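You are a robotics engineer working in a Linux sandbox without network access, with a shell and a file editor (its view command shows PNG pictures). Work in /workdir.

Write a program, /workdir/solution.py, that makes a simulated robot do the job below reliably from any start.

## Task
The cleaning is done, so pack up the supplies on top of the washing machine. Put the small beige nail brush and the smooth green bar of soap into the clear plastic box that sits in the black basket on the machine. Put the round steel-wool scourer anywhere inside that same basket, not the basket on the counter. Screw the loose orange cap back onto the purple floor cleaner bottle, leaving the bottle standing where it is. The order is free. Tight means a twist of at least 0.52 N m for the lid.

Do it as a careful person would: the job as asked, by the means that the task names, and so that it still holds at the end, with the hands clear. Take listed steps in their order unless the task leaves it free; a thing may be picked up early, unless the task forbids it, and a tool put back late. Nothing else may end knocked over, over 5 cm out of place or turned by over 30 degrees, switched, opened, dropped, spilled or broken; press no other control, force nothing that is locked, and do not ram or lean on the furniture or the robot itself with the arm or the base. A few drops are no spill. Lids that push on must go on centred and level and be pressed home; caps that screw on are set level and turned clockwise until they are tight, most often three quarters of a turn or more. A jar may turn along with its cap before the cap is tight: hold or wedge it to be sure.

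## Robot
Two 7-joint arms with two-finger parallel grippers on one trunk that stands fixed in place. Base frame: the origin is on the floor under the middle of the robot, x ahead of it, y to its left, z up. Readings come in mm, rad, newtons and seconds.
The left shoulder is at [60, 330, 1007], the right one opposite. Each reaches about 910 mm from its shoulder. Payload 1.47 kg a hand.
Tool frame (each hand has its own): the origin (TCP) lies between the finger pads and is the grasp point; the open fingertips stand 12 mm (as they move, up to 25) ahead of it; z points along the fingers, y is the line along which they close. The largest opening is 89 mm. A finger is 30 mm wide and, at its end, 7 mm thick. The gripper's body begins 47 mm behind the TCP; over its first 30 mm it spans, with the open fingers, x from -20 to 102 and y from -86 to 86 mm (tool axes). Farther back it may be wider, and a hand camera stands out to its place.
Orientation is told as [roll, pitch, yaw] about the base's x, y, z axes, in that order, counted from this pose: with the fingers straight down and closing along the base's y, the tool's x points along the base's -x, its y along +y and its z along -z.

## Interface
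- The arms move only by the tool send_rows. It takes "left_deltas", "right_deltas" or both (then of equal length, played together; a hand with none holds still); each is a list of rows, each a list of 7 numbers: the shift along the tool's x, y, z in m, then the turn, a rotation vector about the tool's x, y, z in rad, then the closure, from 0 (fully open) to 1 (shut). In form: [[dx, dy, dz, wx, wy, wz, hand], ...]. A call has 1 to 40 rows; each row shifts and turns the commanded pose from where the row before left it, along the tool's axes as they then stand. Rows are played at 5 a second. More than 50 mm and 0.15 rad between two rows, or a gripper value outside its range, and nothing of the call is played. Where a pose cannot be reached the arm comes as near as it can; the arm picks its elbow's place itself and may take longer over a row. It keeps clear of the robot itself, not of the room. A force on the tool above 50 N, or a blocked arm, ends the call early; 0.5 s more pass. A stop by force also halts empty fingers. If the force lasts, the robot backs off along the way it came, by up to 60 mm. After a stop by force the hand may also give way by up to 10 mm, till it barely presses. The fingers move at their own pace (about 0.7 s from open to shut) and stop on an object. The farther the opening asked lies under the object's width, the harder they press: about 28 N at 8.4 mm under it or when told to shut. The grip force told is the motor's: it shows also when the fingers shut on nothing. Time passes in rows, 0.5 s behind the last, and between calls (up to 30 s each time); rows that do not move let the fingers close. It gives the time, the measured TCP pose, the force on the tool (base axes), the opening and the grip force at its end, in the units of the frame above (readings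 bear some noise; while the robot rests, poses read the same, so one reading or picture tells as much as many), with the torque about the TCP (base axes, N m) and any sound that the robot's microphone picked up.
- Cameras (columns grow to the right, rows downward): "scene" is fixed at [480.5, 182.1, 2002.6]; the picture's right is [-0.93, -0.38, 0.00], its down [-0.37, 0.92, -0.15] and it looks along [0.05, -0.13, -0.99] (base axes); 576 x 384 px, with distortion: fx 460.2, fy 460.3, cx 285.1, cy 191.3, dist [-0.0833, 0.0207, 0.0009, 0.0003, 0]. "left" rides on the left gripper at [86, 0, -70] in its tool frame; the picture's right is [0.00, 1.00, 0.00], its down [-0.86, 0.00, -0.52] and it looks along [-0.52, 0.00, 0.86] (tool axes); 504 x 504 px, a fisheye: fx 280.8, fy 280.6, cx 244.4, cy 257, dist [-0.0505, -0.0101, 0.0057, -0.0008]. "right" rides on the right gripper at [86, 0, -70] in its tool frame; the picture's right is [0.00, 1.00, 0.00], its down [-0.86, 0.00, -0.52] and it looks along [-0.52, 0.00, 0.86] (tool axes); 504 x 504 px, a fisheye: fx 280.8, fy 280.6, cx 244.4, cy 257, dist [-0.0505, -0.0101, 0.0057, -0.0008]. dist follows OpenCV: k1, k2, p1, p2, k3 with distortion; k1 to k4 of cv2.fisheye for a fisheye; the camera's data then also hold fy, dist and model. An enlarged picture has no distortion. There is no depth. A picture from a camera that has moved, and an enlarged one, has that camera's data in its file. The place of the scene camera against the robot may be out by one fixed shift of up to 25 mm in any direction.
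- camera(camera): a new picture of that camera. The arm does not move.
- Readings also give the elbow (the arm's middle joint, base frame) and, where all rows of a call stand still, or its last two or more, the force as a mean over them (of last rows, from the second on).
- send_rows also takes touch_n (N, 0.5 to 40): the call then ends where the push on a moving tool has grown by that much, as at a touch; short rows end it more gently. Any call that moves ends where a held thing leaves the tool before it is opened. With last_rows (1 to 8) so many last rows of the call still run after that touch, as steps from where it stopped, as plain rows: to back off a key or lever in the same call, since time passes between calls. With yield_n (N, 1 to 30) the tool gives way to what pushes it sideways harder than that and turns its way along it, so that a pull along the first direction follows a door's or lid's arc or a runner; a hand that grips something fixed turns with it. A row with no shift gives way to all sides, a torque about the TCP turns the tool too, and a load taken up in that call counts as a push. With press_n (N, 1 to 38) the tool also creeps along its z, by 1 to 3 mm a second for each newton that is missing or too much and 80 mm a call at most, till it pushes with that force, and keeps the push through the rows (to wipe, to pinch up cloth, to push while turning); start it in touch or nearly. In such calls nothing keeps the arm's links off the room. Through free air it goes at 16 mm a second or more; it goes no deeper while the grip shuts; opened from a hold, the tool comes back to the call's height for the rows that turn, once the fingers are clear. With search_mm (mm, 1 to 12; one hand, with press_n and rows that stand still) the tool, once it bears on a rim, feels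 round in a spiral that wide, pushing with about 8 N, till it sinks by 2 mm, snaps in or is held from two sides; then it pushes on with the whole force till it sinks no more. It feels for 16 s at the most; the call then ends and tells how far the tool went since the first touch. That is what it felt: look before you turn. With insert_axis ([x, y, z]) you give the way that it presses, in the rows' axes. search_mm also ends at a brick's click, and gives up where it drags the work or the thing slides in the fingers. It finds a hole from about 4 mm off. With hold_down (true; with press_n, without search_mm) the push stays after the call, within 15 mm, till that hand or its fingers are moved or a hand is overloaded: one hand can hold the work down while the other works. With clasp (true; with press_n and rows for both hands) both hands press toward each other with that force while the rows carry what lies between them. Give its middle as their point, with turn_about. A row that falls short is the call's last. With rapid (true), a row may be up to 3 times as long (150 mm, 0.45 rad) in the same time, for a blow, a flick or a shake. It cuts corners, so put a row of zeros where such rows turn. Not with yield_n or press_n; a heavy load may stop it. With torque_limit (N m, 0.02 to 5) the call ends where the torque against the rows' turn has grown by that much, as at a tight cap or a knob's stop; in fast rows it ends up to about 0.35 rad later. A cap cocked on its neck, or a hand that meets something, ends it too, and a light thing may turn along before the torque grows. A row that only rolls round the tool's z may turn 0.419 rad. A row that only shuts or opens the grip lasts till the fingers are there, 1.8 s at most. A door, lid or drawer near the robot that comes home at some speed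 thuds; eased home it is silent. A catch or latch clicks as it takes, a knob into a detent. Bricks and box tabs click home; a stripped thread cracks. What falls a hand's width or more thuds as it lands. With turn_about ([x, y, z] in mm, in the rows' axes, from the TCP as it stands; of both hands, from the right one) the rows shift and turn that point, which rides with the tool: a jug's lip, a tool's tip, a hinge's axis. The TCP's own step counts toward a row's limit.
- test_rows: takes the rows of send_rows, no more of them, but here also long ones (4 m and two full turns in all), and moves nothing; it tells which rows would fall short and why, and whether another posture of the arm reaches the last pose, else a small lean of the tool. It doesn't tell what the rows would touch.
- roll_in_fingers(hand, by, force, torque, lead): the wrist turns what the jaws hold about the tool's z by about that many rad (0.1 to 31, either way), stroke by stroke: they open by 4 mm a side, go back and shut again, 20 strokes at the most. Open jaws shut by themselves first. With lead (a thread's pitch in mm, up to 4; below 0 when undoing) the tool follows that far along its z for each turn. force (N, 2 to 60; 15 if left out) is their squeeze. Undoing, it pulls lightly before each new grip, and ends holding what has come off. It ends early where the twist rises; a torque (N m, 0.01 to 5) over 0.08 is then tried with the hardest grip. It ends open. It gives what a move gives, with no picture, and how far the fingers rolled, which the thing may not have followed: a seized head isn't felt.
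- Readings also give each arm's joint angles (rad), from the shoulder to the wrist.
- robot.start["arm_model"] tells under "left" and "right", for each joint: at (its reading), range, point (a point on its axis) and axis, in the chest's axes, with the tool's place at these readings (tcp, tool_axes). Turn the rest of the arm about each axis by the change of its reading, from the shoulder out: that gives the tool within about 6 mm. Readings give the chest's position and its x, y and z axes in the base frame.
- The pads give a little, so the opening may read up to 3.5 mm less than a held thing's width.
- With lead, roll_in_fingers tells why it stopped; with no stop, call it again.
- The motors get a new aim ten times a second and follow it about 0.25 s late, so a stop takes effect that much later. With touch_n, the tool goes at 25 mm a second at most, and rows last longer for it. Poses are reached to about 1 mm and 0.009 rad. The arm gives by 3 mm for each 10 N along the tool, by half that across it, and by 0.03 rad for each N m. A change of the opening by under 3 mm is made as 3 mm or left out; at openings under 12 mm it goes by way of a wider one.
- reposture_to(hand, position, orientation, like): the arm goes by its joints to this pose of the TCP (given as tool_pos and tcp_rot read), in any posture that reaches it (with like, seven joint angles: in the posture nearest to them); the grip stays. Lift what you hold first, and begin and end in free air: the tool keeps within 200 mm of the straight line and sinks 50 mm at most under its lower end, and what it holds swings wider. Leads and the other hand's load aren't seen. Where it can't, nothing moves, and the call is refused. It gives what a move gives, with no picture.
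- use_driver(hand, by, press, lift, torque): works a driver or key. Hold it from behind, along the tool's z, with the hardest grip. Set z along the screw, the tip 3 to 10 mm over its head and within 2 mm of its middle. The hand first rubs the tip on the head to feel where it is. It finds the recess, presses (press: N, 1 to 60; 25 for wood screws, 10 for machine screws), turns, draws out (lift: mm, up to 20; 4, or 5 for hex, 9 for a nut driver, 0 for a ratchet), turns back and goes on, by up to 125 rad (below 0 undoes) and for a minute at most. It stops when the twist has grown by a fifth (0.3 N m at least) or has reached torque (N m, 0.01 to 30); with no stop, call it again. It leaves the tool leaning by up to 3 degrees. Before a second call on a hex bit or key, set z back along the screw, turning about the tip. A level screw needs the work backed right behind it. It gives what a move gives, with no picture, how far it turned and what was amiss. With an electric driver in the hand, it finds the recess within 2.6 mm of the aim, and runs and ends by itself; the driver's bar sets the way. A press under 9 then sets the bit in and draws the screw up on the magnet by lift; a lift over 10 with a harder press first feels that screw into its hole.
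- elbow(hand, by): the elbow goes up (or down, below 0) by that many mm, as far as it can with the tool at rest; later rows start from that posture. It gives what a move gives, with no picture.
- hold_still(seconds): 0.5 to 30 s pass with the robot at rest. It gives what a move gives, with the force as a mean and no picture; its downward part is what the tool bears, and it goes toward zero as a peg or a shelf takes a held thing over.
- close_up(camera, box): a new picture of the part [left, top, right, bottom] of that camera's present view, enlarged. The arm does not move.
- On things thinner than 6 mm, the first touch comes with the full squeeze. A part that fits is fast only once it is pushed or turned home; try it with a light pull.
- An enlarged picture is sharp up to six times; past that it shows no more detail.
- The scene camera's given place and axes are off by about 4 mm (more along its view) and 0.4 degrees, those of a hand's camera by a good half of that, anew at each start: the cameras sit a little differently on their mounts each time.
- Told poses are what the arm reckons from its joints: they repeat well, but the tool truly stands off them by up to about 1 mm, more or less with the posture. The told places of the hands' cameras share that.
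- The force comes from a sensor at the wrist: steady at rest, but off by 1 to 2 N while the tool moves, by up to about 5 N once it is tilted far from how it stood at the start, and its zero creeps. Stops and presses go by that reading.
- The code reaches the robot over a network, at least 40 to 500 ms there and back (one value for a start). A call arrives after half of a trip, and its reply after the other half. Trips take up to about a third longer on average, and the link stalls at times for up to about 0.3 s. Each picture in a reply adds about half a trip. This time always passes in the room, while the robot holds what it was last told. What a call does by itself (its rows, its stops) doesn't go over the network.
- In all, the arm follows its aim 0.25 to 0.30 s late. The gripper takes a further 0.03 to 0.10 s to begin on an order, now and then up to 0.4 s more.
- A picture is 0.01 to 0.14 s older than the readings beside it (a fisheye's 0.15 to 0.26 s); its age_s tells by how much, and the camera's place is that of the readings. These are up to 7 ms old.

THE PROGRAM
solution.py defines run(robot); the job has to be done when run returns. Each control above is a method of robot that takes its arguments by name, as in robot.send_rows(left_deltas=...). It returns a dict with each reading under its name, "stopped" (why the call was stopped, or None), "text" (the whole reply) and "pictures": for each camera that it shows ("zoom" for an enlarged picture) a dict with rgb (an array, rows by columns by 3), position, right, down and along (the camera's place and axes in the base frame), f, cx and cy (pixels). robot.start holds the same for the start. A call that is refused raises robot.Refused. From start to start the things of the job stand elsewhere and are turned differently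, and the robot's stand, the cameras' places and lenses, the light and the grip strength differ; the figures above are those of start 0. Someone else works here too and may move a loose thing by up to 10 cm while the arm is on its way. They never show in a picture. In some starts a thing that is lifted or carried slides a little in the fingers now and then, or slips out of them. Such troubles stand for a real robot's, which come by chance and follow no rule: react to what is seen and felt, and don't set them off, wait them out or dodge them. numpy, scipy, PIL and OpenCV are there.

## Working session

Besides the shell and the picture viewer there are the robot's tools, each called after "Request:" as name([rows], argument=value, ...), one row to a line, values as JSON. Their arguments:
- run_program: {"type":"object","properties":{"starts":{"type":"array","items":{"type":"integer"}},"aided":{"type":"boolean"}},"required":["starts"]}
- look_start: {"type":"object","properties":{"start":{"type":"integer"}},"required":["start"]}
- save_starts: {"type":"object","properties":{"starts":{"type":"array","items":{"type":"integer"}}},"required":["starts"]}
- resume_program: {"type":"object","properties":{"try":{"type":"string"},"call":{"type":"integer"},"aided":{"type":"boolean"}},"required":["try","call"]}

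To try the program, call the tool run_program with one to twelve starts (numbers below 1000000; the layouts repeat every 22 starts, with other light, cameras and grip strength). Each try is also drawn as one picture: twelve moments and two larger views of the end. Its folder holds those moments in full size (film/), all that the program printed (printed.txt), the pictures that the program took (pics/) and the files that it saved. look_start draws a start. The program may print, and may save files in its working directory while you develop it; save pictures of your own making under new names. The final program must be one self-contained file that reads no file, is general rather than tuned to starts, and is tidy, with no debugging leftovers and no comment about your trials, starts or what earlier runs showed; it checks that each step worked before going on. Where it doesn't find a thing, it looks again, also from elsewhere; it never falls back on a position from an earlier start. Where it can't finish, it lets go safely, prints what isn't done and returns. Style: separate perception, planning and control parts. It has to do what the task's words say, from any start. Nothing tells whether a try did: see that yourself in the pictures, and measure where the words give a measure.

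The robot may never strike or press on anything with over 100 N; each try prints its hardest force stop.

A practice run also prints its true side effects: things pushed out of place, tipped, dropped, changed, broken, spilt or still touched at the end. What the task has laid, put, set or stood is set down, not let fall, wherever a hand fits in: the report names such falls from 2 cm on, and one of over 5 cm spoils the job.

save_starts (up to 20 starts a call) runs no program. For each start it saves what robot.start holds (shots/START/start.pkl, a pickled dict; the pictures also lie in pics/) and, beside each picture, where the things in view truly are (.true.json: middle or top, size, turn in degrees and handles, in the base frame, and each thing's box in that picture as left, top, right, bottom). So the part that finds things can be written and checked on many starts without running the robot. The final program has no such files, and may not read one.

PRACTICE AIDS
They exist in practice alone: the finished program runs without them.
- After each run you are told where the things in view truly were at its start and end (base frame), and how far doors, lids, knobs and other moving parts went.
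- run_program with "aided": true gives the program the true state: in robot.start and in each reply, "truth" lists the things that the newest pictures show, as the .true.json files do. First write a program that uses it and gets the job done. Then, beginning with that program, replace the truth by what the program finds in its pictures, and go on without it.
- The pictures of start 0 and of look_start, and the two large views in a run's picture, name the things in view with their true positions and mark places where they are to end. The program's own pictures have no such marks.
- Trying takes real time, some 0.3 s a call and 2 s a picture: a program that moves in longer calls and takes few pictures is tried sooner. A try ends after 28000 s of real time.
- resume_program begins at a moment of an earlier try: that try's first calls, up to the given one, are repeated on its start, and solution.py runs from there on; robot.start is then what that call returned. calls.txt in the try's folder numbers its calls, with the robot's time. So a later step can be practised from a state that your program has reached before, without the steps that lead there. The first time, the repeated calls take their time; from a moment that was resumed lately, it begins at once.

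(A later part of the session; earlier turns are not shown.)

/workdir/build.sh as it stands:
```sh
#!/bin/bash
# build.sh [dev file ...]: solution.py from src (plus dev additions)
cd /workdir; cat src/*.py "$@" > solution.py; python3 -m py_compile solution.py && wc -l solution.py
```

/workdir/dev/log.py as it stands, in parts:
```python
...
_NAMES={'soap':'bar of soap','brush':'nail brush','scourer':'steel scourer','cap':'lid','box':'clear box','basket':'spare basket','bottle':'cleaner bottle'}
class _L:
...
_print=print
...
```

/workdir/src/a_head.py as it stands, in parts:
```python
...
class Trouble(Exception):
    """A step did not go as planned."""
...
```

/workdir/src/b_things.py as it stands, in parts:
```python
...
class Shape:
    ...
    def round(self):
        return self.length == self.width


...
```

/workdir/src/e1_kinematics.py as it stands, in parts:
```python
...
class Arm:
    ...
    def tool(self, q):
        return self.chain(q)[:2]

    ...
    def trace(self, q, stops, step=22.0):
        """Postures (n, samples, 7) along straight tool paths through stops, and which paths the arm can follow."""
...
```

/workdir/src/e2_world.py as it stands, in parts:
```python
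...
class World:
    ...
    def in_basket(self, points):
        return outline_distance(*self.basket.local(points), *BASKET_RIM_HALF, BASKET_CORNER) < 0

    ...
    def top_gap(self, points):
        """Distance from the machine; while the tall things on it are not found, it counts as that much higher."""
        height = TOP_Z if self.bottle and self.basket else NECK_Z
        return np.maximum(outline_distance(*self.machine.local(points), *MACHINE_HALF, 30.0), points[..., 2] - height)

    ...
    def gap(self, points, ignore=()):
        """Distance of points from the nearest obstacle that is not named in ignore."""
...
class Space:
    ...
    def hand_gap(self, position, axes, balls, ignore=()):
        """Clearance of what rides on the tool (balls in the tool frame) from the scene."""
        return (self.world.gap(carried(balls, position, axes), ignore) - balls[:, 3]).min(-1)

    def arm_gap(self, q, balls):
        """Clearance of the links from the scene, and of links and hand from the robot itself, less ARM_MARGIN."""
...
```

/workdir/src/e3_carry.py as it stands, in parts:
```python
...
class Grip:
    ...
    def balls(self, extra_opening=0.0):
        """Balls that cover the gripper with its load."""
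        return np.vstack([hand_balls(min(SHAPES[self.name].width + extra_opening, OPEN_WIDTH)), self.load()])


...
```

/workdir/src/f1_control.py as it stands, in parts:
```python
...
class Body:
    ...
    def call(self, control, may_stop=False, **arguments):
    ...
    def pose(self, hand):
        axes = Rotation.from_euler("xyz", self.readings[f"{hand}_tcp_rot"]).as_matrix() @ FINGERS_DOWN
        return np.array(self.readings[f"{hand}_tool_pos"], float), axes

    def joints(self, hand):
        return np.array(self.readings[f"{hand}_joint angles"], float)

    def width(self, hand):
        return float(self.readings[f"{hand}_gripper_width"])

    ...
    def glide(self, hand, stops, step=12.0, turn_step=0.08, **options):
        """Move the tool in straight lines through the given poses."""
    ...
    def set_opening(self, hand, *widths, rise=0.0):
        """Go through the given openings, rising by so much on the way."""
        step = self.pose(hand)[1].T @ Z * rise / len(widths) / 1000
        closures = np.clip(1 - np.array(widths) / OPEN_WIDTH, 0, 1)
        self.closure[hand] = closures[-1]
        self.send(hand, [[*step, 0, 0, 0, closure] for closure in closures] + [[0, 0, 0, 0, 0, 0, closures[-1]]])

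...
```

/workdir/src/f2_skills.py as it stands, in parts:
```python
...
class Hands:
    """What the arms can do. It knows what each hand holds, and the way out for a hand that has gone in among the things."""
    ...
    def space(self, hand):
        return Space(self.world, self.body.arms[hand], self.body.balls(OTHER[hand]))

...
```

```bash
cd /workdir && cat > dev/drop.py <<'E'


# ---- dev: let go of things in mid-carry (ordinary opening of the fingers) to practise recovery
_DROPS={'cap':1,'brush':1}
_place2,_hold2=Hands.place,Hands.hold_bottle
def _drop(s,hand):
    g=s.grips.get(hand)
    if not g or not _LEFT.get(g.name): return
    _LEFT[g.name]-=1; rng=np.random.default_rng(int(abs(s.world.box.x)*1000+_L.n)); b=s.body; p,R=b.pose(hand); sp=s.space(hand)
    for k in range(200):
        q=p+np.r_[rng.uniform(-20,90),rng.uniform(-70,70),rng.uniform(0,170)]; A=Rotation.from_rotvec(rng.normal(0,.3,3)*(1,1,.3)).as_matrix()@R
        (path,),(good,)=sp.arm.trace(b.joints(hand)[None],[(q,A)]); foot=q*(1,1,0)
        if good and sp.hand_gap(*sp.arm.tool(path[1:]),g.balls(20)).min()>8 and sp.arm_gap(path,g.balls()).min()>0 and s.world.top_gap(foot[None])[0]<-70 and s.world.gap((foot+880*Z)[None],['top'])[0]>45 and not s.world.in_basket(q[:2]): b.glide(hand,[(q,A)],20); break
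    try: b.set_opening(hand,b.width(hand)+25)
    except Trouble: pass
    b.call('hold_still',seconds=2.0); r=b.call('camera',camera='scene'); t=[t for t in r['truth'] if t['name']==_NAMES[g.name]]
    _print('DROP',g.name,b.pose(hand)[0].round(),[(x['centre'],x.get('tilt')) for x in t])
    raise Trouble('dropped')
def _p(s,hand,f): _drop(s,hand); return _place2(s,hand,f)
def _h(s,hand): _drop(s,hand); return _hold2(s,hand)
Hands.place,Hands.hold_bottle=_p,_h
_run3=run
def run(robot):
    global _LEFT; _LEFT=dict(_DROPS); _run3(robot)
E
./build.sh dev/log.py dev/drop.py
```

```text
2123 solution.py
```

Request:
run_program(starts=[152,154,156,158,160,162], aided=true)

```text
start 152: the program ran to its end; ended at 414 s after 393 calls; force stops 0; side effects: nail brush tipped; nail brush on the floor; nail brush was dropped, not set down; floor cleaner/cap was dropped, not set down; picture: runs/024_start152/film.png
truly, at the start (base frame, mm): nail brush middle [740.0, -210.0, 867.0], turned 90.0 degrees; clear box top [787.0, 125.0, 858.0], turned -59.0 degrees; bar of soap middle [489.0, -211.0, 868.0], turned 92.0 degrees; steel scourer middle [452.0, -51.0, 867.0], turned -96.0 degrees; spare basket middle [766.0, 115.0, 923.0], turned -59.0 degrees; cleaner bottle middle [443.0, 206.0, 974.0], turned 87.0 degrees
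truly, at the end (base frame, mm): clear box top [787.0, 126.0, 858.0], turned -59.0 degrees; bar of soap middle [772.0, 163.0, 873.0], turned -134.0 degrees; steel scourer middle [781.0, 146.0, 902.0], turned 67.0 degrees; spare basket middle [766.0, 115.0, 923.0], turned -59.0 degrees; cleaner bottle middle [443.0, 206.0, 974.0], turned 87.0 degrees; first louvre pane middle [225.0, 588.0, 1424.0], turned to 0.0 degrees (shut 0.0, open 55.0)
truly, parts that move: washer power button slides from 0 (shut) to 2 (open) mm: -0 at the start, -0 to -0 on the way, -0 at the end; washer start button slides from 0 (shut) to 2 (open) mm: -0 at the start, -0 to -0 on the way, -0 at the end; washing machine lid turns from 0 (shut) to 98 (open) degrees: -0 at the start, -0 to -0 on the way, -0 at the end; first louvre pane turns from 0 (shut) to 55 (open) degrees: 0 at the start, 0 to 0 on the way, 0 at the end; second louvre pane turns from 0 (shut) to 55 (open) degrees: 0 at the start, 0 to 0 on the way, 0 at the end
DROP cap [ 496.   47. 1136.] [([640.0, 27.0, 870.0], 90)]
Trouble: dropped
Trouble: neither hand can take the cap
DROP brush [ 691. -202. 1123.] [([742.0, -408.0, 17.0], 180)]
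Trouble: dropped
Trouble: the brush cannot be found
Trouble: the cap cannot be found
Trouble: the brush cannot be found
Not done: the cap is not screwed tight on the bottle; the nail brush is not in the box
calls 393 time 414.3

start 154: the program ran to its end; ended at 425 s after 334 calls; force stops 0; side effects: nail brush tipped; nail brush on the floor; nail brush was dropped, not set down; floor cleaner/cap was dropped, not set down; picture: runs/024_start154/film.png
truly, at the start (base frame, mm): nail brush middle [690.0, -160.0, 867.0], turned 90.0 degrees; clear box top [668.0, 173.0, 858.0], turned 167.0 degrees; bar of soap middle [439.0, -161.0, 868.0], turned 92.0 degrees; steel scourer middle [397.0, -1.0, 867.0], turned 67.0 degrees; spare basket middle [676.0, 195.0, 923.0], turned 167.0 degrees; cleaner bottle middle [400.0, 200.0, 974.0], turned -89.0 degrees; washer power button middle [388.0, -52.0, 850.0], slid to -0.0 (shut 0.0, open 2.0); washer start button middle [407.0, -87.0, 850.0], slid to -0.0 (shut 0.0, open 2.0); lid middle [400.0, 110.0, 862.0], turned 0.0 degrees
truly, at the end (base frame, mm): bar of soap middle [634.0, 181.0, 873.0], turned -104.0 degrees; steel scourer middle [644.0, 173.0, 904.0], turned -172.0 degrees; spare basket middle [676.0, 195.0, 923.0], turned 167.0 degrees; cleaner bottle middle [401.0, 200.0, 974.0], turned -90.0 degrees; lid middle [401.0, 200.0, 1090.0], turned 30.0 degrees; laundry soap block middle [322.0, 681.0, 1382.0], turned 3.0 degrees; first louvre pane middle [175.0, 638.0, 1424.0], turned to 0.0 degrees (shut 0.0, open 55.0); second louvre pane middle [175.0, 638.0, 1492.0], turned to 0.0 degrees (shut 0.0, open 55.0)
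truly, parts that move: washer power button slides from 0 (shut) to 2 (open) mm: -0 at the start, -0 to -0 on the way, -0 at the end; washer start button slides from 0 (shut) to 2 (open) mm: -0 at the start, -0 to -0 on the way, -0 at the end; washing machine lid turns from 0 (shut) to 98 (open) degrees: -0 at the start, -0 to -0 on the way, -0 at the end; washer water valve turns from 0 (shut) to 90 (open) degrees: -0 at the start, -0 to -0 on the way, -0 at the end; first louvre pane turns from 0 (shut) to 55 (open) degrees: 0 at the start, 0 to 0 on the way, 0 at the end; second louvre pane turns from 0 (shut) to 55 (open) degrees: 0 at the start, 0 to 0 on the way, 0 at the end
DROP cap [ 414.   87. 1184.] [([554.0, -103.0, 862.0], 0)]
Trouble: dropped
The cap is screwed on with 0.82 N m.
DROP brush [ 721. -154. 1066.] [([827.0, -295.0, 18.0], 90)]
Trouble: dropped
Trouble: the brush cannot be found
Not done: the nail brush is not in the box
calls 334 time 424.8

start 156: the program ran to its end; ended at 409 s after 324 calls; force stops 0; side effects: none; picture: runs/024_start156/film.png
truly, at the start (base frame, mm): nail brush middle [740.0, -210.0, 867.0], turned 90.0 degrees; clear box top [756.0, 128.0, 858.0], turned -38.0 degrees; bar of soap middle [489.0, -211.0, 868.0], turned 92.0 degrees; steel scourer middle [460.0, -33.0, 867.0], turned 0.0 degrees; spare basket middle [740.0, 110.0, 923.0], turned -38.0 degrees; cleaner bottle middle [452.0, 157.0, 974.0], turned -95.0 degrees; lid middle [450.0, 60.0, 862.0], turned 0.0 degrees; washer power button middle [438.0, -102.0, 850.0], slid to -0.0 (shut 0.0, open 2.0); washer start button middle [457.0, -137.0, 850.0], slid to -0.0 (shut 0.0, open 2.0); spare checked cloth middle [657.0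, 21.0, 933.0], its own corners [[572.0, 82.0, 861.0], [731.0, -41.0, 859.0], [747.0, -24.0, 894.0], [591.0, 106.0, 895.0]], 17% lying open
truly, at the end (base frame, mm): nail brush middle [730.0, 149.0, 875.0], turned -135.0 degrees; clear box top [754.0, 129.0, 858.0], turned -38.0 degrees; bar of soap middle [795.0, 98.0, 873.0], turned -143.0 degrees; steel scourer middle [767.0, 123.0, 895.0], turned -97.0 degrees; spare basket middle [740.0, 110.0, 923.0], turned -38.0 degrees; cleaner bottle middle [452.0, 157.0, 974.0], turned -95.0 degrees; first louvre pane middle [225.0, 588.0, 1424.0], turned to 0.0 degrees (shut 0.0, open 55.0)
truly, parts that move: washer power button slides from 0 (shut) to 2 (open) mm: -0 at the start, -0 to -0 on the way, -0 at the end; washer start button slides from 0 (shut) to 2 (open) mm: -0 at the start, -0 to -0 on the way, -0 at the end; washing machine lid turns from 0 (shut) to 98 (open) degrees: -0 at the start, -0 to -0 on the way, -0 at the end; first louvre pane turns from 0 (shut) to 55 (open) degrees: 0 at the start, 0 to 0 on the way, 0 at the end
DROP cap [467.  48. 989.] [([540.0, -5.0, 861.0], 149)]
Trouble: dropped
Trouble: the cap is no longer there
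DROP brush [ 744. -187. 1025.] [([680.0, -191.0, 867.0], 180)]
Trouble: dropped
Trouble: the cap is no longer there
Not done: the cap is not screwed tight on the bottle
calls 324 time 408.7

start 158: the program ran to its end; ended at 1340 s after 902 calls; force stops 0; side effects: nail brush tipped; nail brush was dropped, not set down; nail brush was let fall 11 cm into its place; picture: runs/024_start158/film.png
truly, at the start (base frame, mm): nail brush middle [690.0, -210.0, 867.0], turned 90.0 degrees; clear box top [723.0, 179.0, 858.0], turned -153.0 degrees; bar of soap middle [439.0, -211.0, 868.0], turned 92.0 degrees; steel scourer middle [395.0, -39.0, 867.0], turned 177.0 degrees; spare basket middle [714.0, 201.0, 923.0], turned -153.0 degrees; cleaner bottle middle [396.0, 153.0, 974.0], turned 106.0 degrees; washer power button middle [388.0, -102.0, 850.0], slid to -0.0 (shut 0.0, open 2.0); washer start button middle [407.0, -137.0, 850.0], slid to -0.0 (shut 0.0, open 2.0); lid middle [400.0, 60.0, 862.0], turned 0.0 degrees
truly, at the end (base frame, mm): nail brush middle [769.0, -192.0, 868.0], turned 169.0 degrees; bar of soap middle [757.0, 199.0, 873.0], turned -64.0 degrees; steel scourer middle [717.0, 175.0, 891.0], turned -1.0 degrees; spare basket middle [714.0, 201.0, 923.0], turned -153.0 degrees; cleaner bottle middle [395.0, 152.0, 974.0], turned 106.0 degrees
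truly, parts that move: washer power button slides from 0 (shut) to 2 (open) mm: -0 at the start, -0 to -0 on the way, -0 at the end; washer start button slides from 0 (shut) to 2 (open) mm: -0 at the start, -0 to -0 on the way, -0 at the end; washing machine lid turns from 0 (shut) to 98 (open) degrees: -0 at the start, -0 to -0 on the way, -0 at the end; first louvre pane turns from 0 (shut) to 55 (open) degrees: 0 at the start, 0 to 0 on the way, 0 at the end; glass spray trigger turns from 0 (shut) to 20 (open) degrees: -0 at the start, -0 to -0 on the way, -0 at the end; washer water valve turns from 0 (shut) to 90 (open) degrees: -0 at the start, -0 to -0 on the way, -0 at the end
DROP cap [ 467.   -1. 1099.] [([545.0, 30.0, 865.0], 171)]
Trouble: dropped
Trouble: the cap does not go onto the neck
DROP brush [ 703. -176.  997.] [([769.0, -192.0, 868.0], 90)]
Trouble: dropped
Trouble: the brush cannot be found
Trouble: the scourer is not in the basket
Trouble: the fingers did not get hold of the scourer
Trouble: the cap does not go onto the neck
Trouble: the brush cannot be found
Trouble: the brush is no longer there
Trouble: the fingers did not get hold of the scourer
Not done: the cap is not screwed tight on the bottle; the nail brush is not in the box; the scourer is not in the basket
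calls 901 time 1340.2

start 160: the program ran to its end; ended at 522 s after 435 calls; force stops 0; side effects: nail brush tipped; nail brush was dropped, not set down; nail brush was let fall 13 cm into its place; picture: runs/024_start160/film.png
truly, at the start (base frame, mm): nail brush middle [740.0, -210.0, 867.0], turned 90.0 degrees; clear box top [761.0, 117.0, 858.0], turned 177.0 degrees; bar of soap middle [489.0, -211.0, 868.0], turned 92.0 degrees; steel scourer middle [451.0, -44.0, 867.0], turned -179.0 degrees; spare basket middle [764.0, 141.0, 923.0], turned 177.0 degrees; cleaner bottle middle [448.0, 151.0, 974.0], turned -71.0 degrees; washer power button middle [438.0, -102.0, 850.0], slid to -0.0 (shut 0.0, open 2.0); washer start button middle [457.0, -137.0, 850.0], slid to -0.0 (shut 0.0, open 2.0); lid middle [450.0, 60.0, 862.0], turned 0.0 degrees
truly, at the end (base frame, mm): nail brush middle [814.0, -193.0, 868.0], turned 79.0 degrees; clear box top [758.0, 119.0, 858.0], turned 177.0 degrees; bar of soap middle [805.0, 119.0, 873.0], turned -120.0 degrees; steel scourer middle [786.0, 123.0, 902.0], turned 103.0 degrees; spare basket middle [764.0, 141.0, 923.0], turned 177.0 degrees; cleaner bottle middle [448.0, 151.0, 974.0], turned -71.0 degrees; first louvre pane middle [225.0, 588.0, 1424.0], turned to 0.0 degrees (shut 0.0, open 55.0); laundry soap block middle [372.0, 631.0, 1382.0], turned 3.0 degrees; second louvre pane middle [225.0, 588.0, 1492.0], turned to 0.0 degrees (shut 0.0, open 55.0)
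truly, parts that move: washer power button slides from 0 (shut) to 2 (open) mm: -0 at the start, -0 to -0 on the way, -0 at the end; washer start button slides from 0 (shut) to 2 (open) mm: -0 at the start, -0 to -0 on the way, -0 at the end; washing machine lid turns from 0 (shut) to 98 (open) degrees: -0 at the start, -0 to -0 on the way, -0 at the end; first louvre pane turns from 0 (shut) to 55 (open) degrees: 0 at the start, 0 to 0 on the way, 0 at the end; second louvre pane turns from 0 (shut) to 55 (open) degrees: 0 at the start, 0 to 0 on the way, 0 at the end; washer water valve turns from 0 (shut) to 90 (open) degrees: -0 at the start, -0 to -0 on the way, -0 at the end
DROP cap [ 531.   29. 1073.] [([539.0, 64.0, 861.0], 41)]
Trouble: dropped
Trouble: the cap is no longer there
DROP brush [ 710. -195. 1010.] [([814.0, -193.0, 868.0], 90)]
Trouble: dropped
Trouble: the brush cannot be found
Trouble: the cap is no longer there
Trouble: the brush cannot be found
Not done: the cap is not screwed tight on the bottle; the nail brush is not in the box
calls 435 time 521.8

start 162: the program ran to its end; ended at 1192 s after 630 calls; force stops 0; side effects: nail brush tipped; nail brush was dropped, not set down; floor cleaner/cap was dropped, not set down; nail brush was let fall 23 cm into its place; picture: runs/024_start162/film.png
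truly, at the start (base frame, mm): nail brush middle [790.0, -210.0, 867.0], turned 90.0 degrees; clear box top [780.0, 249.0, 858.0], turned 74.0 degrees; bar of soap middle [539.0, -211.0, 867.0], turned 92.0 degrees; steel scourer middle [503.0, -51.0, 867.0], turned -144.0 degrees; spare basket middle [802.0, 240.0, 923.0], turned 74.0 degrees; cleaner bottle middle [494.0, 190.0, 975.0], turned 0.0 degrees; old coir scourer middle [175.0, 534.0, 1364.0]; lid middle [500.0, 60.0, 862.0], turned 0.0 degrees
truly, at the end (base frame, mm): nail brush middle [1026.0, -66.0, 858.0], turned 90.0 degrees; bar of soap middle [770.0, 213.0, 873.0], turned 165.0 degrees; steel scourer middle [776.0, 231.0, 902.0], turned -84.0 degrees; spare basket middle [802.0, 240.0, 923.0], turned 74.0 degrees; cleaner bottle middle [496.0, 177.0, 974.0], turned 1.0 degrees; old coir scourer middle [175.0, 534.0, 1364.0]; first louvre pane middle [275.0, 588.0, 1424.0], turned to 0.0 degrees (shut 0.0, open 55.0); laundry soap block middle [422.0, 631.0, 1382.0], turned 3.0 degrees; second louvre pane middle [275.0, 588.0, 1492.0], turned to 0.0 degrees (shut 0.0, open 55.0)
truly, parts that move: washer power button slides from 0 (shut) to 2 (open) mm: -0 at the start, -0 to -0 on the way, -0 at the end; washer start button slides from 0 (shut) to 2 (open) mm: -0 at the start, -0 to -0 on the way, -0 at the end; washing machine lid turns from 0 (shut) to 98 (open) degrees: -0 at the start, -0 to -0 on the way, -0 at the end; first louvre pane turns from 0 (shut) to 55 (open) degrees: 0 at the start, 0 to 0 on the way, 0 at the end; second louvre pane turns from 0 (shut) to 55 (open) degrees: 0 at the start, 0 to 0 on the way, 0 at the end
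DROP cap [ 531.  100. 1062.] [([555.0, 151.0, 868.0], 180)]
Trouble: dropped
Trouble: the cap does not go onto the neck
DROP brush [ 794. -171. 1127.] [([1026.0, -66.0, 858.0], 126)]
Trouble: dropped
Trouble: neither hand can take the brush
Trouble: the cap does not go onto the neck
Trouble: the brush cannot be found
Not done: the cap is not screwed tight on the bottle; the nail brush is not in the box
calls 627 time 1192.3
```

```bash
cd /workdir && ./build.sh && wc -l solution.py src/*.py && diff solution.py keep/v023.py | head -20
```

```text
2013 solution.py
  2013 solution.py
    28 src/a_head.py
    47 src/b_things.py
   109 src/c_geometry.py
   167 src/d1_view.py
   247 src/d2_find.py
   179 src/d3_eyes.py
   148 src/e1_kinematics.py
   228 src/e2_world.py
   236 src/e3_carry.py
    97 src/e4_bottle.py
    97 src/f1_control.py
   273 src/f2_skills.py
   157 src/z_run.py
  4026 total
```

```bash
cd /workdir && cat src/a_head.py src/b_things.py src/c_geometry.py src/d1_view.py
```

```text
"""Pack up the cleaning supplies on the washing machine and cap the floor cleaner.

Parts: what is known of the things, geometry, perception, planning, control, and the job itself.
Lengths are in mm, angles in rad, forces in N, and everything is in the robot's base frame.
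"""
import itertools
from dataclasses import dataclass, field, replace

import cv2
import numpy as np
from scipy import ndimage
from scipy.spatial.transform import Rotation

HANDS = ("left", "right")
OTHER = {"left": "right", "right": "left"}
CAMERAS = ("scene", *HANDS)


class Trouble(Exception):
    """A step did not go as planned."""


class Refusal(Trouble):
    """The robot would not make a move."""


class NoWay(Trouble):
    """No free way was found for a move."""


# ======================================================================================
# What the things are like
# ======================================================================================

TOP_Z = 850.0                          # height of the machine's top
MACHINE_HALF = (280.0, 297.0)          # half its depth (front to back) and half its width
BACK_GAP, SIDE_GAP = 45.0, 170.0       # room between it and the walls behind it and to its left
COUNTER_GAP, COUNTER_Z = 90.0, 1130.0  # room to its right, and the height of the clutter there
LID_HANDLE = (-152.0, 0.0, 40.0, 105.0, 9.0)   # middle (u, v), half sizes and height of the lid's raised handle

BOX_FLOOR_Z, BOX_RIM_Z = 858.0, 920.0
BOX_FLOOR_HALF, BOX_RIM_HALF, BOX_CORNER = (84.5, 49.5), (94.5, 59.5), 20.0
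BASKET_FLOOR_Z, BASKET_RIM_Z = 855.0, 996.0
BASKET_FLOOR_HALF, BASKET_RIM_HALF, BASKET_CORNER = (138.0, 102.0), (156.0, 120.0), 58.0
BASKET_HANDLE_REACH = 191.0
BOX_OFFSET = 24.0                      # the cloth leaves the box this far off the basket's middle
CLOTH_HALF_LENGTH, CLOTH_BULGE = 120.0, 8.0

NECK_Z = 1098.0
MOUTH_HEIGHT, MOUTH_RADIUS = 234.5, 16.5
# height above the machine, half-width and half-thickness of the bottle
BOTTLE_PROFILE = np.array([(0, 46.2, 27.7), (8, 47.7, 28), (80, 50, 29), (120, 50.6, 29.7), (145, 50, 30.5), (165, 47, 29.2),
                           (185, 38.8, 26), (205, 27.5, 21.3), (222, 16.5, 16.5), (MOUTH_HEIGHT, 16, 16)])


@dataclass(frozen=True)
class Shape:
    """A small thing as it lies: a slab with rounded corners."""
    length: float
    width: float
    height: float
    corner: float
    grip_height: float     # where the pads are to press on it
    tip_height: float      # how far over its underside the fingertips stay
    profile: tuple = ()    # heights on its coloured part, each with how far the side is set in there

    @property
    def round(self):
        return self.length == self.width


SHAPES = {"soap": Shape(87, 56.6, 30, 22.5, 15, 6, ((0, 10), (2, 5), (7, 1.5), (15, 0), (23, 1.5), (28, 5), (30, 10))),
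          "brush": Shape(95, 36, 34, 12, 22, 11, ((18, 1), (20, 0), (31, 0), (34, 3))),
          "cap": Shape(38.8, 38.8, 24, 19.4, 14, 6, ((0, 0), (22, 0), (23.4, 0.6), (24, 2))),
          "scourer": Shape(74, 74, 35, 37, 17, 7)}


# ======================================================================================
# Geometry
# ======================================================================================

X, Y, Z = np.eye(3)
FINGERS_DOWN = np.diag([-1.0, 1.0, -1.0])


def turn(axis, angle):
    """Rotation matrices about one unit axis, for an angle or an array of angles."""
    k = np.cross(np.eye(3), axis)
    angle = np.asarray(angle, float)[..., None, None]
    return np.eye(3) + np.sin(angle) * k + (1 - np.cos(angle)) * (k @ k)


def tool_axes(yaw, pitch=0.0, roll=0.0):
    """Tool orientation over a thing whose length lies along yaw: pitched about the closing line, then rolled."""
    return turn(Z, yaw) @ turn(X, roll) @ turn(Y, pitch) @ FINGERS_DOWN


def roll_pitch_yaw(axes):
    """A tool orientation as the robot tells it."""
    spin = axes @ FINGERS_DOWN
    yaw = np.arctan2(spin[1, 0], spin[0, 0])
    rest = turn(Z, -yaw) @ spin
    return [float(np.arctan2(-rest[1, 2], rest[1, 1])), float(np.arctan2(-rest[2, 0], rest[0, 0])), float(yaw)]


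def rotation_between(start, end):
    """Rotation vector(s), in base axes, that take one orientation to another."""
    return Rotation.from_matrix(end @ np.swapaxes(start, -1, -2)).as_rotvec()


def wrap(angle, period=2 * np.pi):
    return (angle + period / 2) % period - period / 2


def unit(vector):
    return vector / np.linalg.norm(vector, axis=-1, keepdims=True)


def outline_distance(u, v, half_u, half_v, corner):
    """Signed distance from a rounded rectangle's outline; below zero inside."""
    du, dv = np.abs(u) - half_u + corner, np.abs(v) - half_v + corner
    return np.hypot(np.maximum(du, 0), np.maximum(dv, 0)) + np.minimum(np.maximum(du, dv), 0) - corner


def outline(half_u, half_v, corner, spacing):
    """Evenly spaced points on a rounded rectangle, and its outward normals there."""
    angles = np.concatenate([np.linspace(k, k + 1, 12) for k in range(4)]) * np.pi / 2
    signs = np.repeat([(1, 1), (-1, 1), (-1, -1), (1, -1)], 12, axis=0)
    normals = np.stack([np.cos(angles), np.sin(angles)], 1)
    dense = np.hstack([signs * (half_u - corner, half_v - corner) + corner * normals, normals])
    dense = np.vstack([dense, dense[:1]])
    along = np.r_[0, np.cumsum(np.linalg.norm(np.diff(dense[:, :2], axis=0), axis=1) + 1e-9)]
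    at = np.linspace(0, along[-1], int(np.ceil(along[-1] / spacing)), endpoint=False)
    even = np.stack([np.interp(at, along, column) for column in dense.T], 1)
    return even[:, :2], unit(even[:, 2:])


@dataclass(frozen=True)
class Place:
    """Where something stands, seen from above, and the height of what it stands on."""
    x: float
    y: float
    yaw: float = 0.0
    z: float = TOP_Z

    @property
    def xy(self):
        return np.array([self.x, self.y])

    def local(self, points):
        """Coordinates of points along and across this place's direction."""
        dx, dy = points[..., 0] - self.x, points[..., 1] - self.y
        c, s = np.cos(self.yaw), np.sin(self.yaw)
        return c * dx + s * dy, c * dy - s * dx

    def point(self, u, v, z):
        """Base-frame point(s) at u along and v across this place's direction, at height z."""
        c, s = np.cos(self.yaw), np.sin(self.yaw)
        return np.stack(np.broadcast_arrays(self.x + c * u - s * v, self.y + s * u + c * v, z), -1).astype(float)

    def shifted(self, u, v, yaw=0.0, z=None):
        x, y, _ = self.point(u, v, 0.0)
        return Place(float(x), float(y), self.yaw + yaw, self.z if z is None else z)


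def place_of(position, axes, z):
    """The place of something whose length lies along the first of its axes."""
    return Place(float(position[0]), float(position[1]), float(np.arctan2(axes[1, 0], axes[0, 0])), z)


def apart(one, other):
    """How far two places are apart, seen from above."""
    return float(np.linalg.norm(one.xy - other.xy))


def twist(old, new):
    """The least turn from one place to another for something that looks the same from both ends."""
    return float(wrap(new.yaw - old.yaw, np.pi))


def moved_with(pose, old, new):
    """A pose (position, axes) that has gone along with something from its old place to its new one."""
    spin = turn(Z, twist(old, new))
    return new.point(0, 0, 0) + spin @ (pose[0] - old.point(0, 0, 0)), spin @ pose[1]


# ======================================================================================
# Perception: pictures, top views and contours
# ======================================================================================

class View:
    """One picture with its camera. Colour is told as tone, redness and blueness, all of them logarithms."""

    def __init__(self, picture, shift=(0.0, 0.0, 0.0), tint=(0.0, 0.0)):
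        self.axes = Rotation.from_matrix(np.array([picture["right"], picture["down"], picture["along"]], float)).as_matrix()
        self.eye = np.array(picture["position"], float) + shift @ self.axes
        self.focal = np.array([picture["f"], picture.get("fy", picture["f"])], float)
        self.middle = np.array([picture["cx"], picture["cy"]], float)
        self.model, self.dist = picture.get("model"), picture.get("dist")
        rgb = np.asarray(picture["rgb"], np.float32) + 4
        self.size = np.array(rgb.shape[1::-1])
        self.tone = np.log(rgb.mean(2))
        logs = np.log(cv2.GaussianBlur(rgb, (0, 0), 0.8))
        self.redness = logs[..., 0] - logs[..., 1] - np.float32(tint[0])
        self.blueness = logs[..., 2] - logs[..., 1] - np.float32(tint[1])
        self.glare = ramp(np.exp(logs[..., 0]), 209, 239)     # where red is cut off, so that redness tells nothing
        self.colour = np.dstack([0.5 * self.tone, 2 * self.redness, 0.6 * self.blueness])

    def project(self, points):
        """Pixel (column, row) of base-frame points."""
        local = (points - self.eye) @ self.axes.T
        flat = local[..., :2] / np.maximum(local[..., 2:], 1e-3)
        radius = np.linalg.norm(flat, axis=-1, keepdims=True) + 1e-9
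        if self.model == "fisheye":
            angle = np.arctan(radius)
            flat = flat / radius * angle * np.polyval([*self.dist[::-1], 1], angle ** 2)
        elif self.model:
            k1, k2, p1, p2, k3 = self.dist
            squared = np.minimum(radius, 1.2) ** 2
            flat = flat * (np.polyval([k3, k2, k1, 1], squared) + 2 * flat @ [[p2], [p1]]) + squared * (p2, p1)
        return flat * self.focal + self.middle

    def margin(self, points):
        """How far inside the picture points lie, in pixels."""
        pixels = self.project(points)
        inside = np.minimum(pixels, self.size - 1 - pixels).min(-1)
        if self.model == "fisheye":
            inside = np.minimum(inside, 0.56 * self.size[0] - np.linalg.norm(pixels - self.middle, axis=-1))
        return inside

    def scale(self, point):
        """Pixels for each mm at a point."""
        across = np.cross(unit(point - self.eye), self.axes[:2])
        return float(np.linalg.norm(self.project(point + across) - self.project(point), axis=1).mean())


def sample(image, pixels):
    """An image's values at pixels (rows, columns, 2)."""
    pixels = np.clip(pixels, -10, 5000).astype(np.float32)
    return cv2.remap(image, pixels[..., 0], pixels[..., 1], cv2.INTER_LINEAR, borderMode=cv2.BORDER_REPLICATE)


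class TopView:
    """A square of the level plane at height z round a place, as a picture shows it, in cells."""

    def __init__(self, view, place, half, z, cell):
        self.view, self.place, self.cell = view, place, cell
        self.u, self.v = grid(half, cell)
        self.points = place.point(self.u, self.v, z)
        self.pixels, self.seen = view.project(self.points), view.margin(self.points) > 0

    def of(self, image):
        blur = 0.4 * self.cell * self.view.scale(self.points[len(self.u) // 2, len(self.u) // 2])
        return sample(cv2.GaussianBlur(image, (0, 0), min(blur, 8)) if blur > 0.6 else image, self.pixels)

    def smooth(self, values, width):
        return cv2.GaussianBlur(values, (0, 0), width / self.cell)

    def match(self, values, pattern):
        """How well a pattern fits the values with its middle at each cell."""
        return cv2.filter2D(np.float32(values * self.seen), -1, np.float32(pattern), borderType=cv2.BORDER_CONSTANT)

    def scan(self, layers, patterns, half, yaws):
        """The best fit at each cell of patterns(u, v), one for each layer, turned by any of the yaws; and that yaw."""
        u, v = grid(half, self.cell)
        turned = (patterns(*Place(0, 0, yaw).local(np.stack([u, v], -1))) for yaw in yaws)
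        scores = np.array([sum(map(self.match, layers, pattern)) for pattern in turned])
        return scores.max(0), np.asarray(yaws)[scores.argmax(0)]

    def peaks(self, score, yaw, spacing, count=1):
        """The best cells as (score, place), each at least so far from the others."""
        score, yaw, found = score.copy(), np.broadcast_to(yaw, score.shape), []
        while len(found) < count and score.max() > 0:
            at = np.unravel_index(score.argmax(), score.shape)
            distance = np.hypot(self.u - self.u[at], self.v - self.v[at])
            weight = np.maximum(score - 0.9 * score[at], 0) * (distance < 3 * self.cell)
            u, v = (np.average(axis, weights=weight) for axis in (self.u, self.v))
            found.append((float(score[at]), self.place.shifted(u, v, yaw[at])))
            score[distance < spacing] = 0
        return found


def grid(half, cell):
    steps = np.arange(-(half // cell), half // cell + 1) * cell
    return np.meshgrid(steps, steps, indexing="ij")


def band(distance, start, end):
    """Weights that add up to one over the cells whose distance lies between start and end."""
    weights = np.clip(np.minimum(distance - start, end - distance) / 3 + 0.5, 0, 1)
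    return weights / weights.sum()


def ramp(values, zero, one):
    return np.clip((values - zero) / (one - zero), 0, 1)


def contour_marks(view, image, model, values, spread, reach, line):
    """Where an image has an edge (or a bright line) near the outline of a convex model.

    For spots all round the outline: how each moves outward with the model's values, how far out
    the edge lies, both in mm, and how clear it is, from 0 to 1.
    """
    nudges = 0.01 * np.vstack([np.zeros(len(spread)), np.diag(spread)])
    points = np.array([model(values + nudge) for nudge in nudges])
    middle = points[0].mean(0)
    frame = np.linalg.svd([middle - view.eye])[2]
    local = (points[0] - view.eye) @ frame.T
    flat = 1000 * local[:, 1:] / local[:, :1]
    hull = cv2.convexHull(np.float32(flat), returnPoints=False)[:, 0]
    hull = np.r_[hull, hull[0]]
    along = np.r_[0, np.cumsum(np.linalg.norm(np.diff(flat[hull], axis=0), axis=1))]
    side, share = np.divmod(np.interp(np.linspace(0, along[-1], 100, endpoint=False), along, np.arange(len(hull))), 1)
    starts, ends = points[:, hull[side.astype(int)]], points[:, hull[side.astype(int) + 1]]
    spots = starts + share[:, None] * (ends - starts)
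    normals = unit(np.cross(ends[0] - starts[0], spots[0] - view.eye))
    normals *= np.sign(((spots[0] - middle) * normals).sum(1, keepdims=True))
    motion = ((spots[1:] - spots[0]) * normals).sum(2).T / (0.01 * spread)

    pixel = 1 / view.scale(middle)
    step = max(reach / 16, 0.35 * pixel)
    width, count = max(round(max(0.2 * reach, 1.3 * pixel) / step), 2), max(int(reach / step), 4)
    offsets = step * np.arange(-count - 2 * width, count + 2 * width + 1)
    profile = sample(image, view.project(spots[0, :, None] + offsets[:, None] * normals[:, None]))
    profile = ndimage.gaussian_filter1d(profile, width / 2.5, axis=1)
    if line:
        strength = profile[:, 2 * width:-2 * width] - np.maximum(profile[:, :-4 * width], profile[:, 4 * width:])
    else:
        strength = profile[:, width:-3 * width] - profile[:, 3 * width:-width]
        strength = np.linalg.norm(strength, axis=2) if strength.ndim == 3 else strength
    offsets = offsets[2 * width:-2 * width]
    best = (strength * (1 - 0.4 * (offsets / offsets[-1]) ** 2)).argmax(1)
    peak = strength[np.arange(len(best)), best]
    summit = np.maximum(strength - 0.7 * peak[:, None], 1e-6) * (np.abs(offsets - offsets[best, None]) < 2 * width * step)
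    return motion, summit @ offsets / summit.sum(1), ramp(peak, 0.08, 0.4) * (view.margin(spots[0]) > 2), np.full(len(best), pixel)


def fit_contour(sights, model, guess, spread, reaches=(12, 6, 3, 2), line=False):
    """Fit a convex model's values to (view, image) pairs; also gives the share of its outline that is borne out."""
    guess, spread = np.array(guess, float), np.array(spread, float)
    values = guess.copy()
    for reach in reaches:
        marks = [contour_marks(view, image, model, values, spread, reach, line) for view, image in sights]
        motion, offset, clarity, pixel = map(np.concatenate, zip(*marks))
        tolerance, change = 0.35 * reach + 0.5 * pixel, np.zeros(len(values))
        for looseness in (3, 2, 1.5, 1, 1):
            support = clarity / (1 + ((offset - motion @ change) / (looseness * tolerance)) ** 2) ** 2
            weighted = motion.T * support / (1 + pixel ** 2) / 4
            change = np.linalg.solve(weighted @ motion + np.diag(spread ** -2.0), weighted @ offset + (guess - values) / spread ** 2)
        values += change
    return values, float(support.mean())
```

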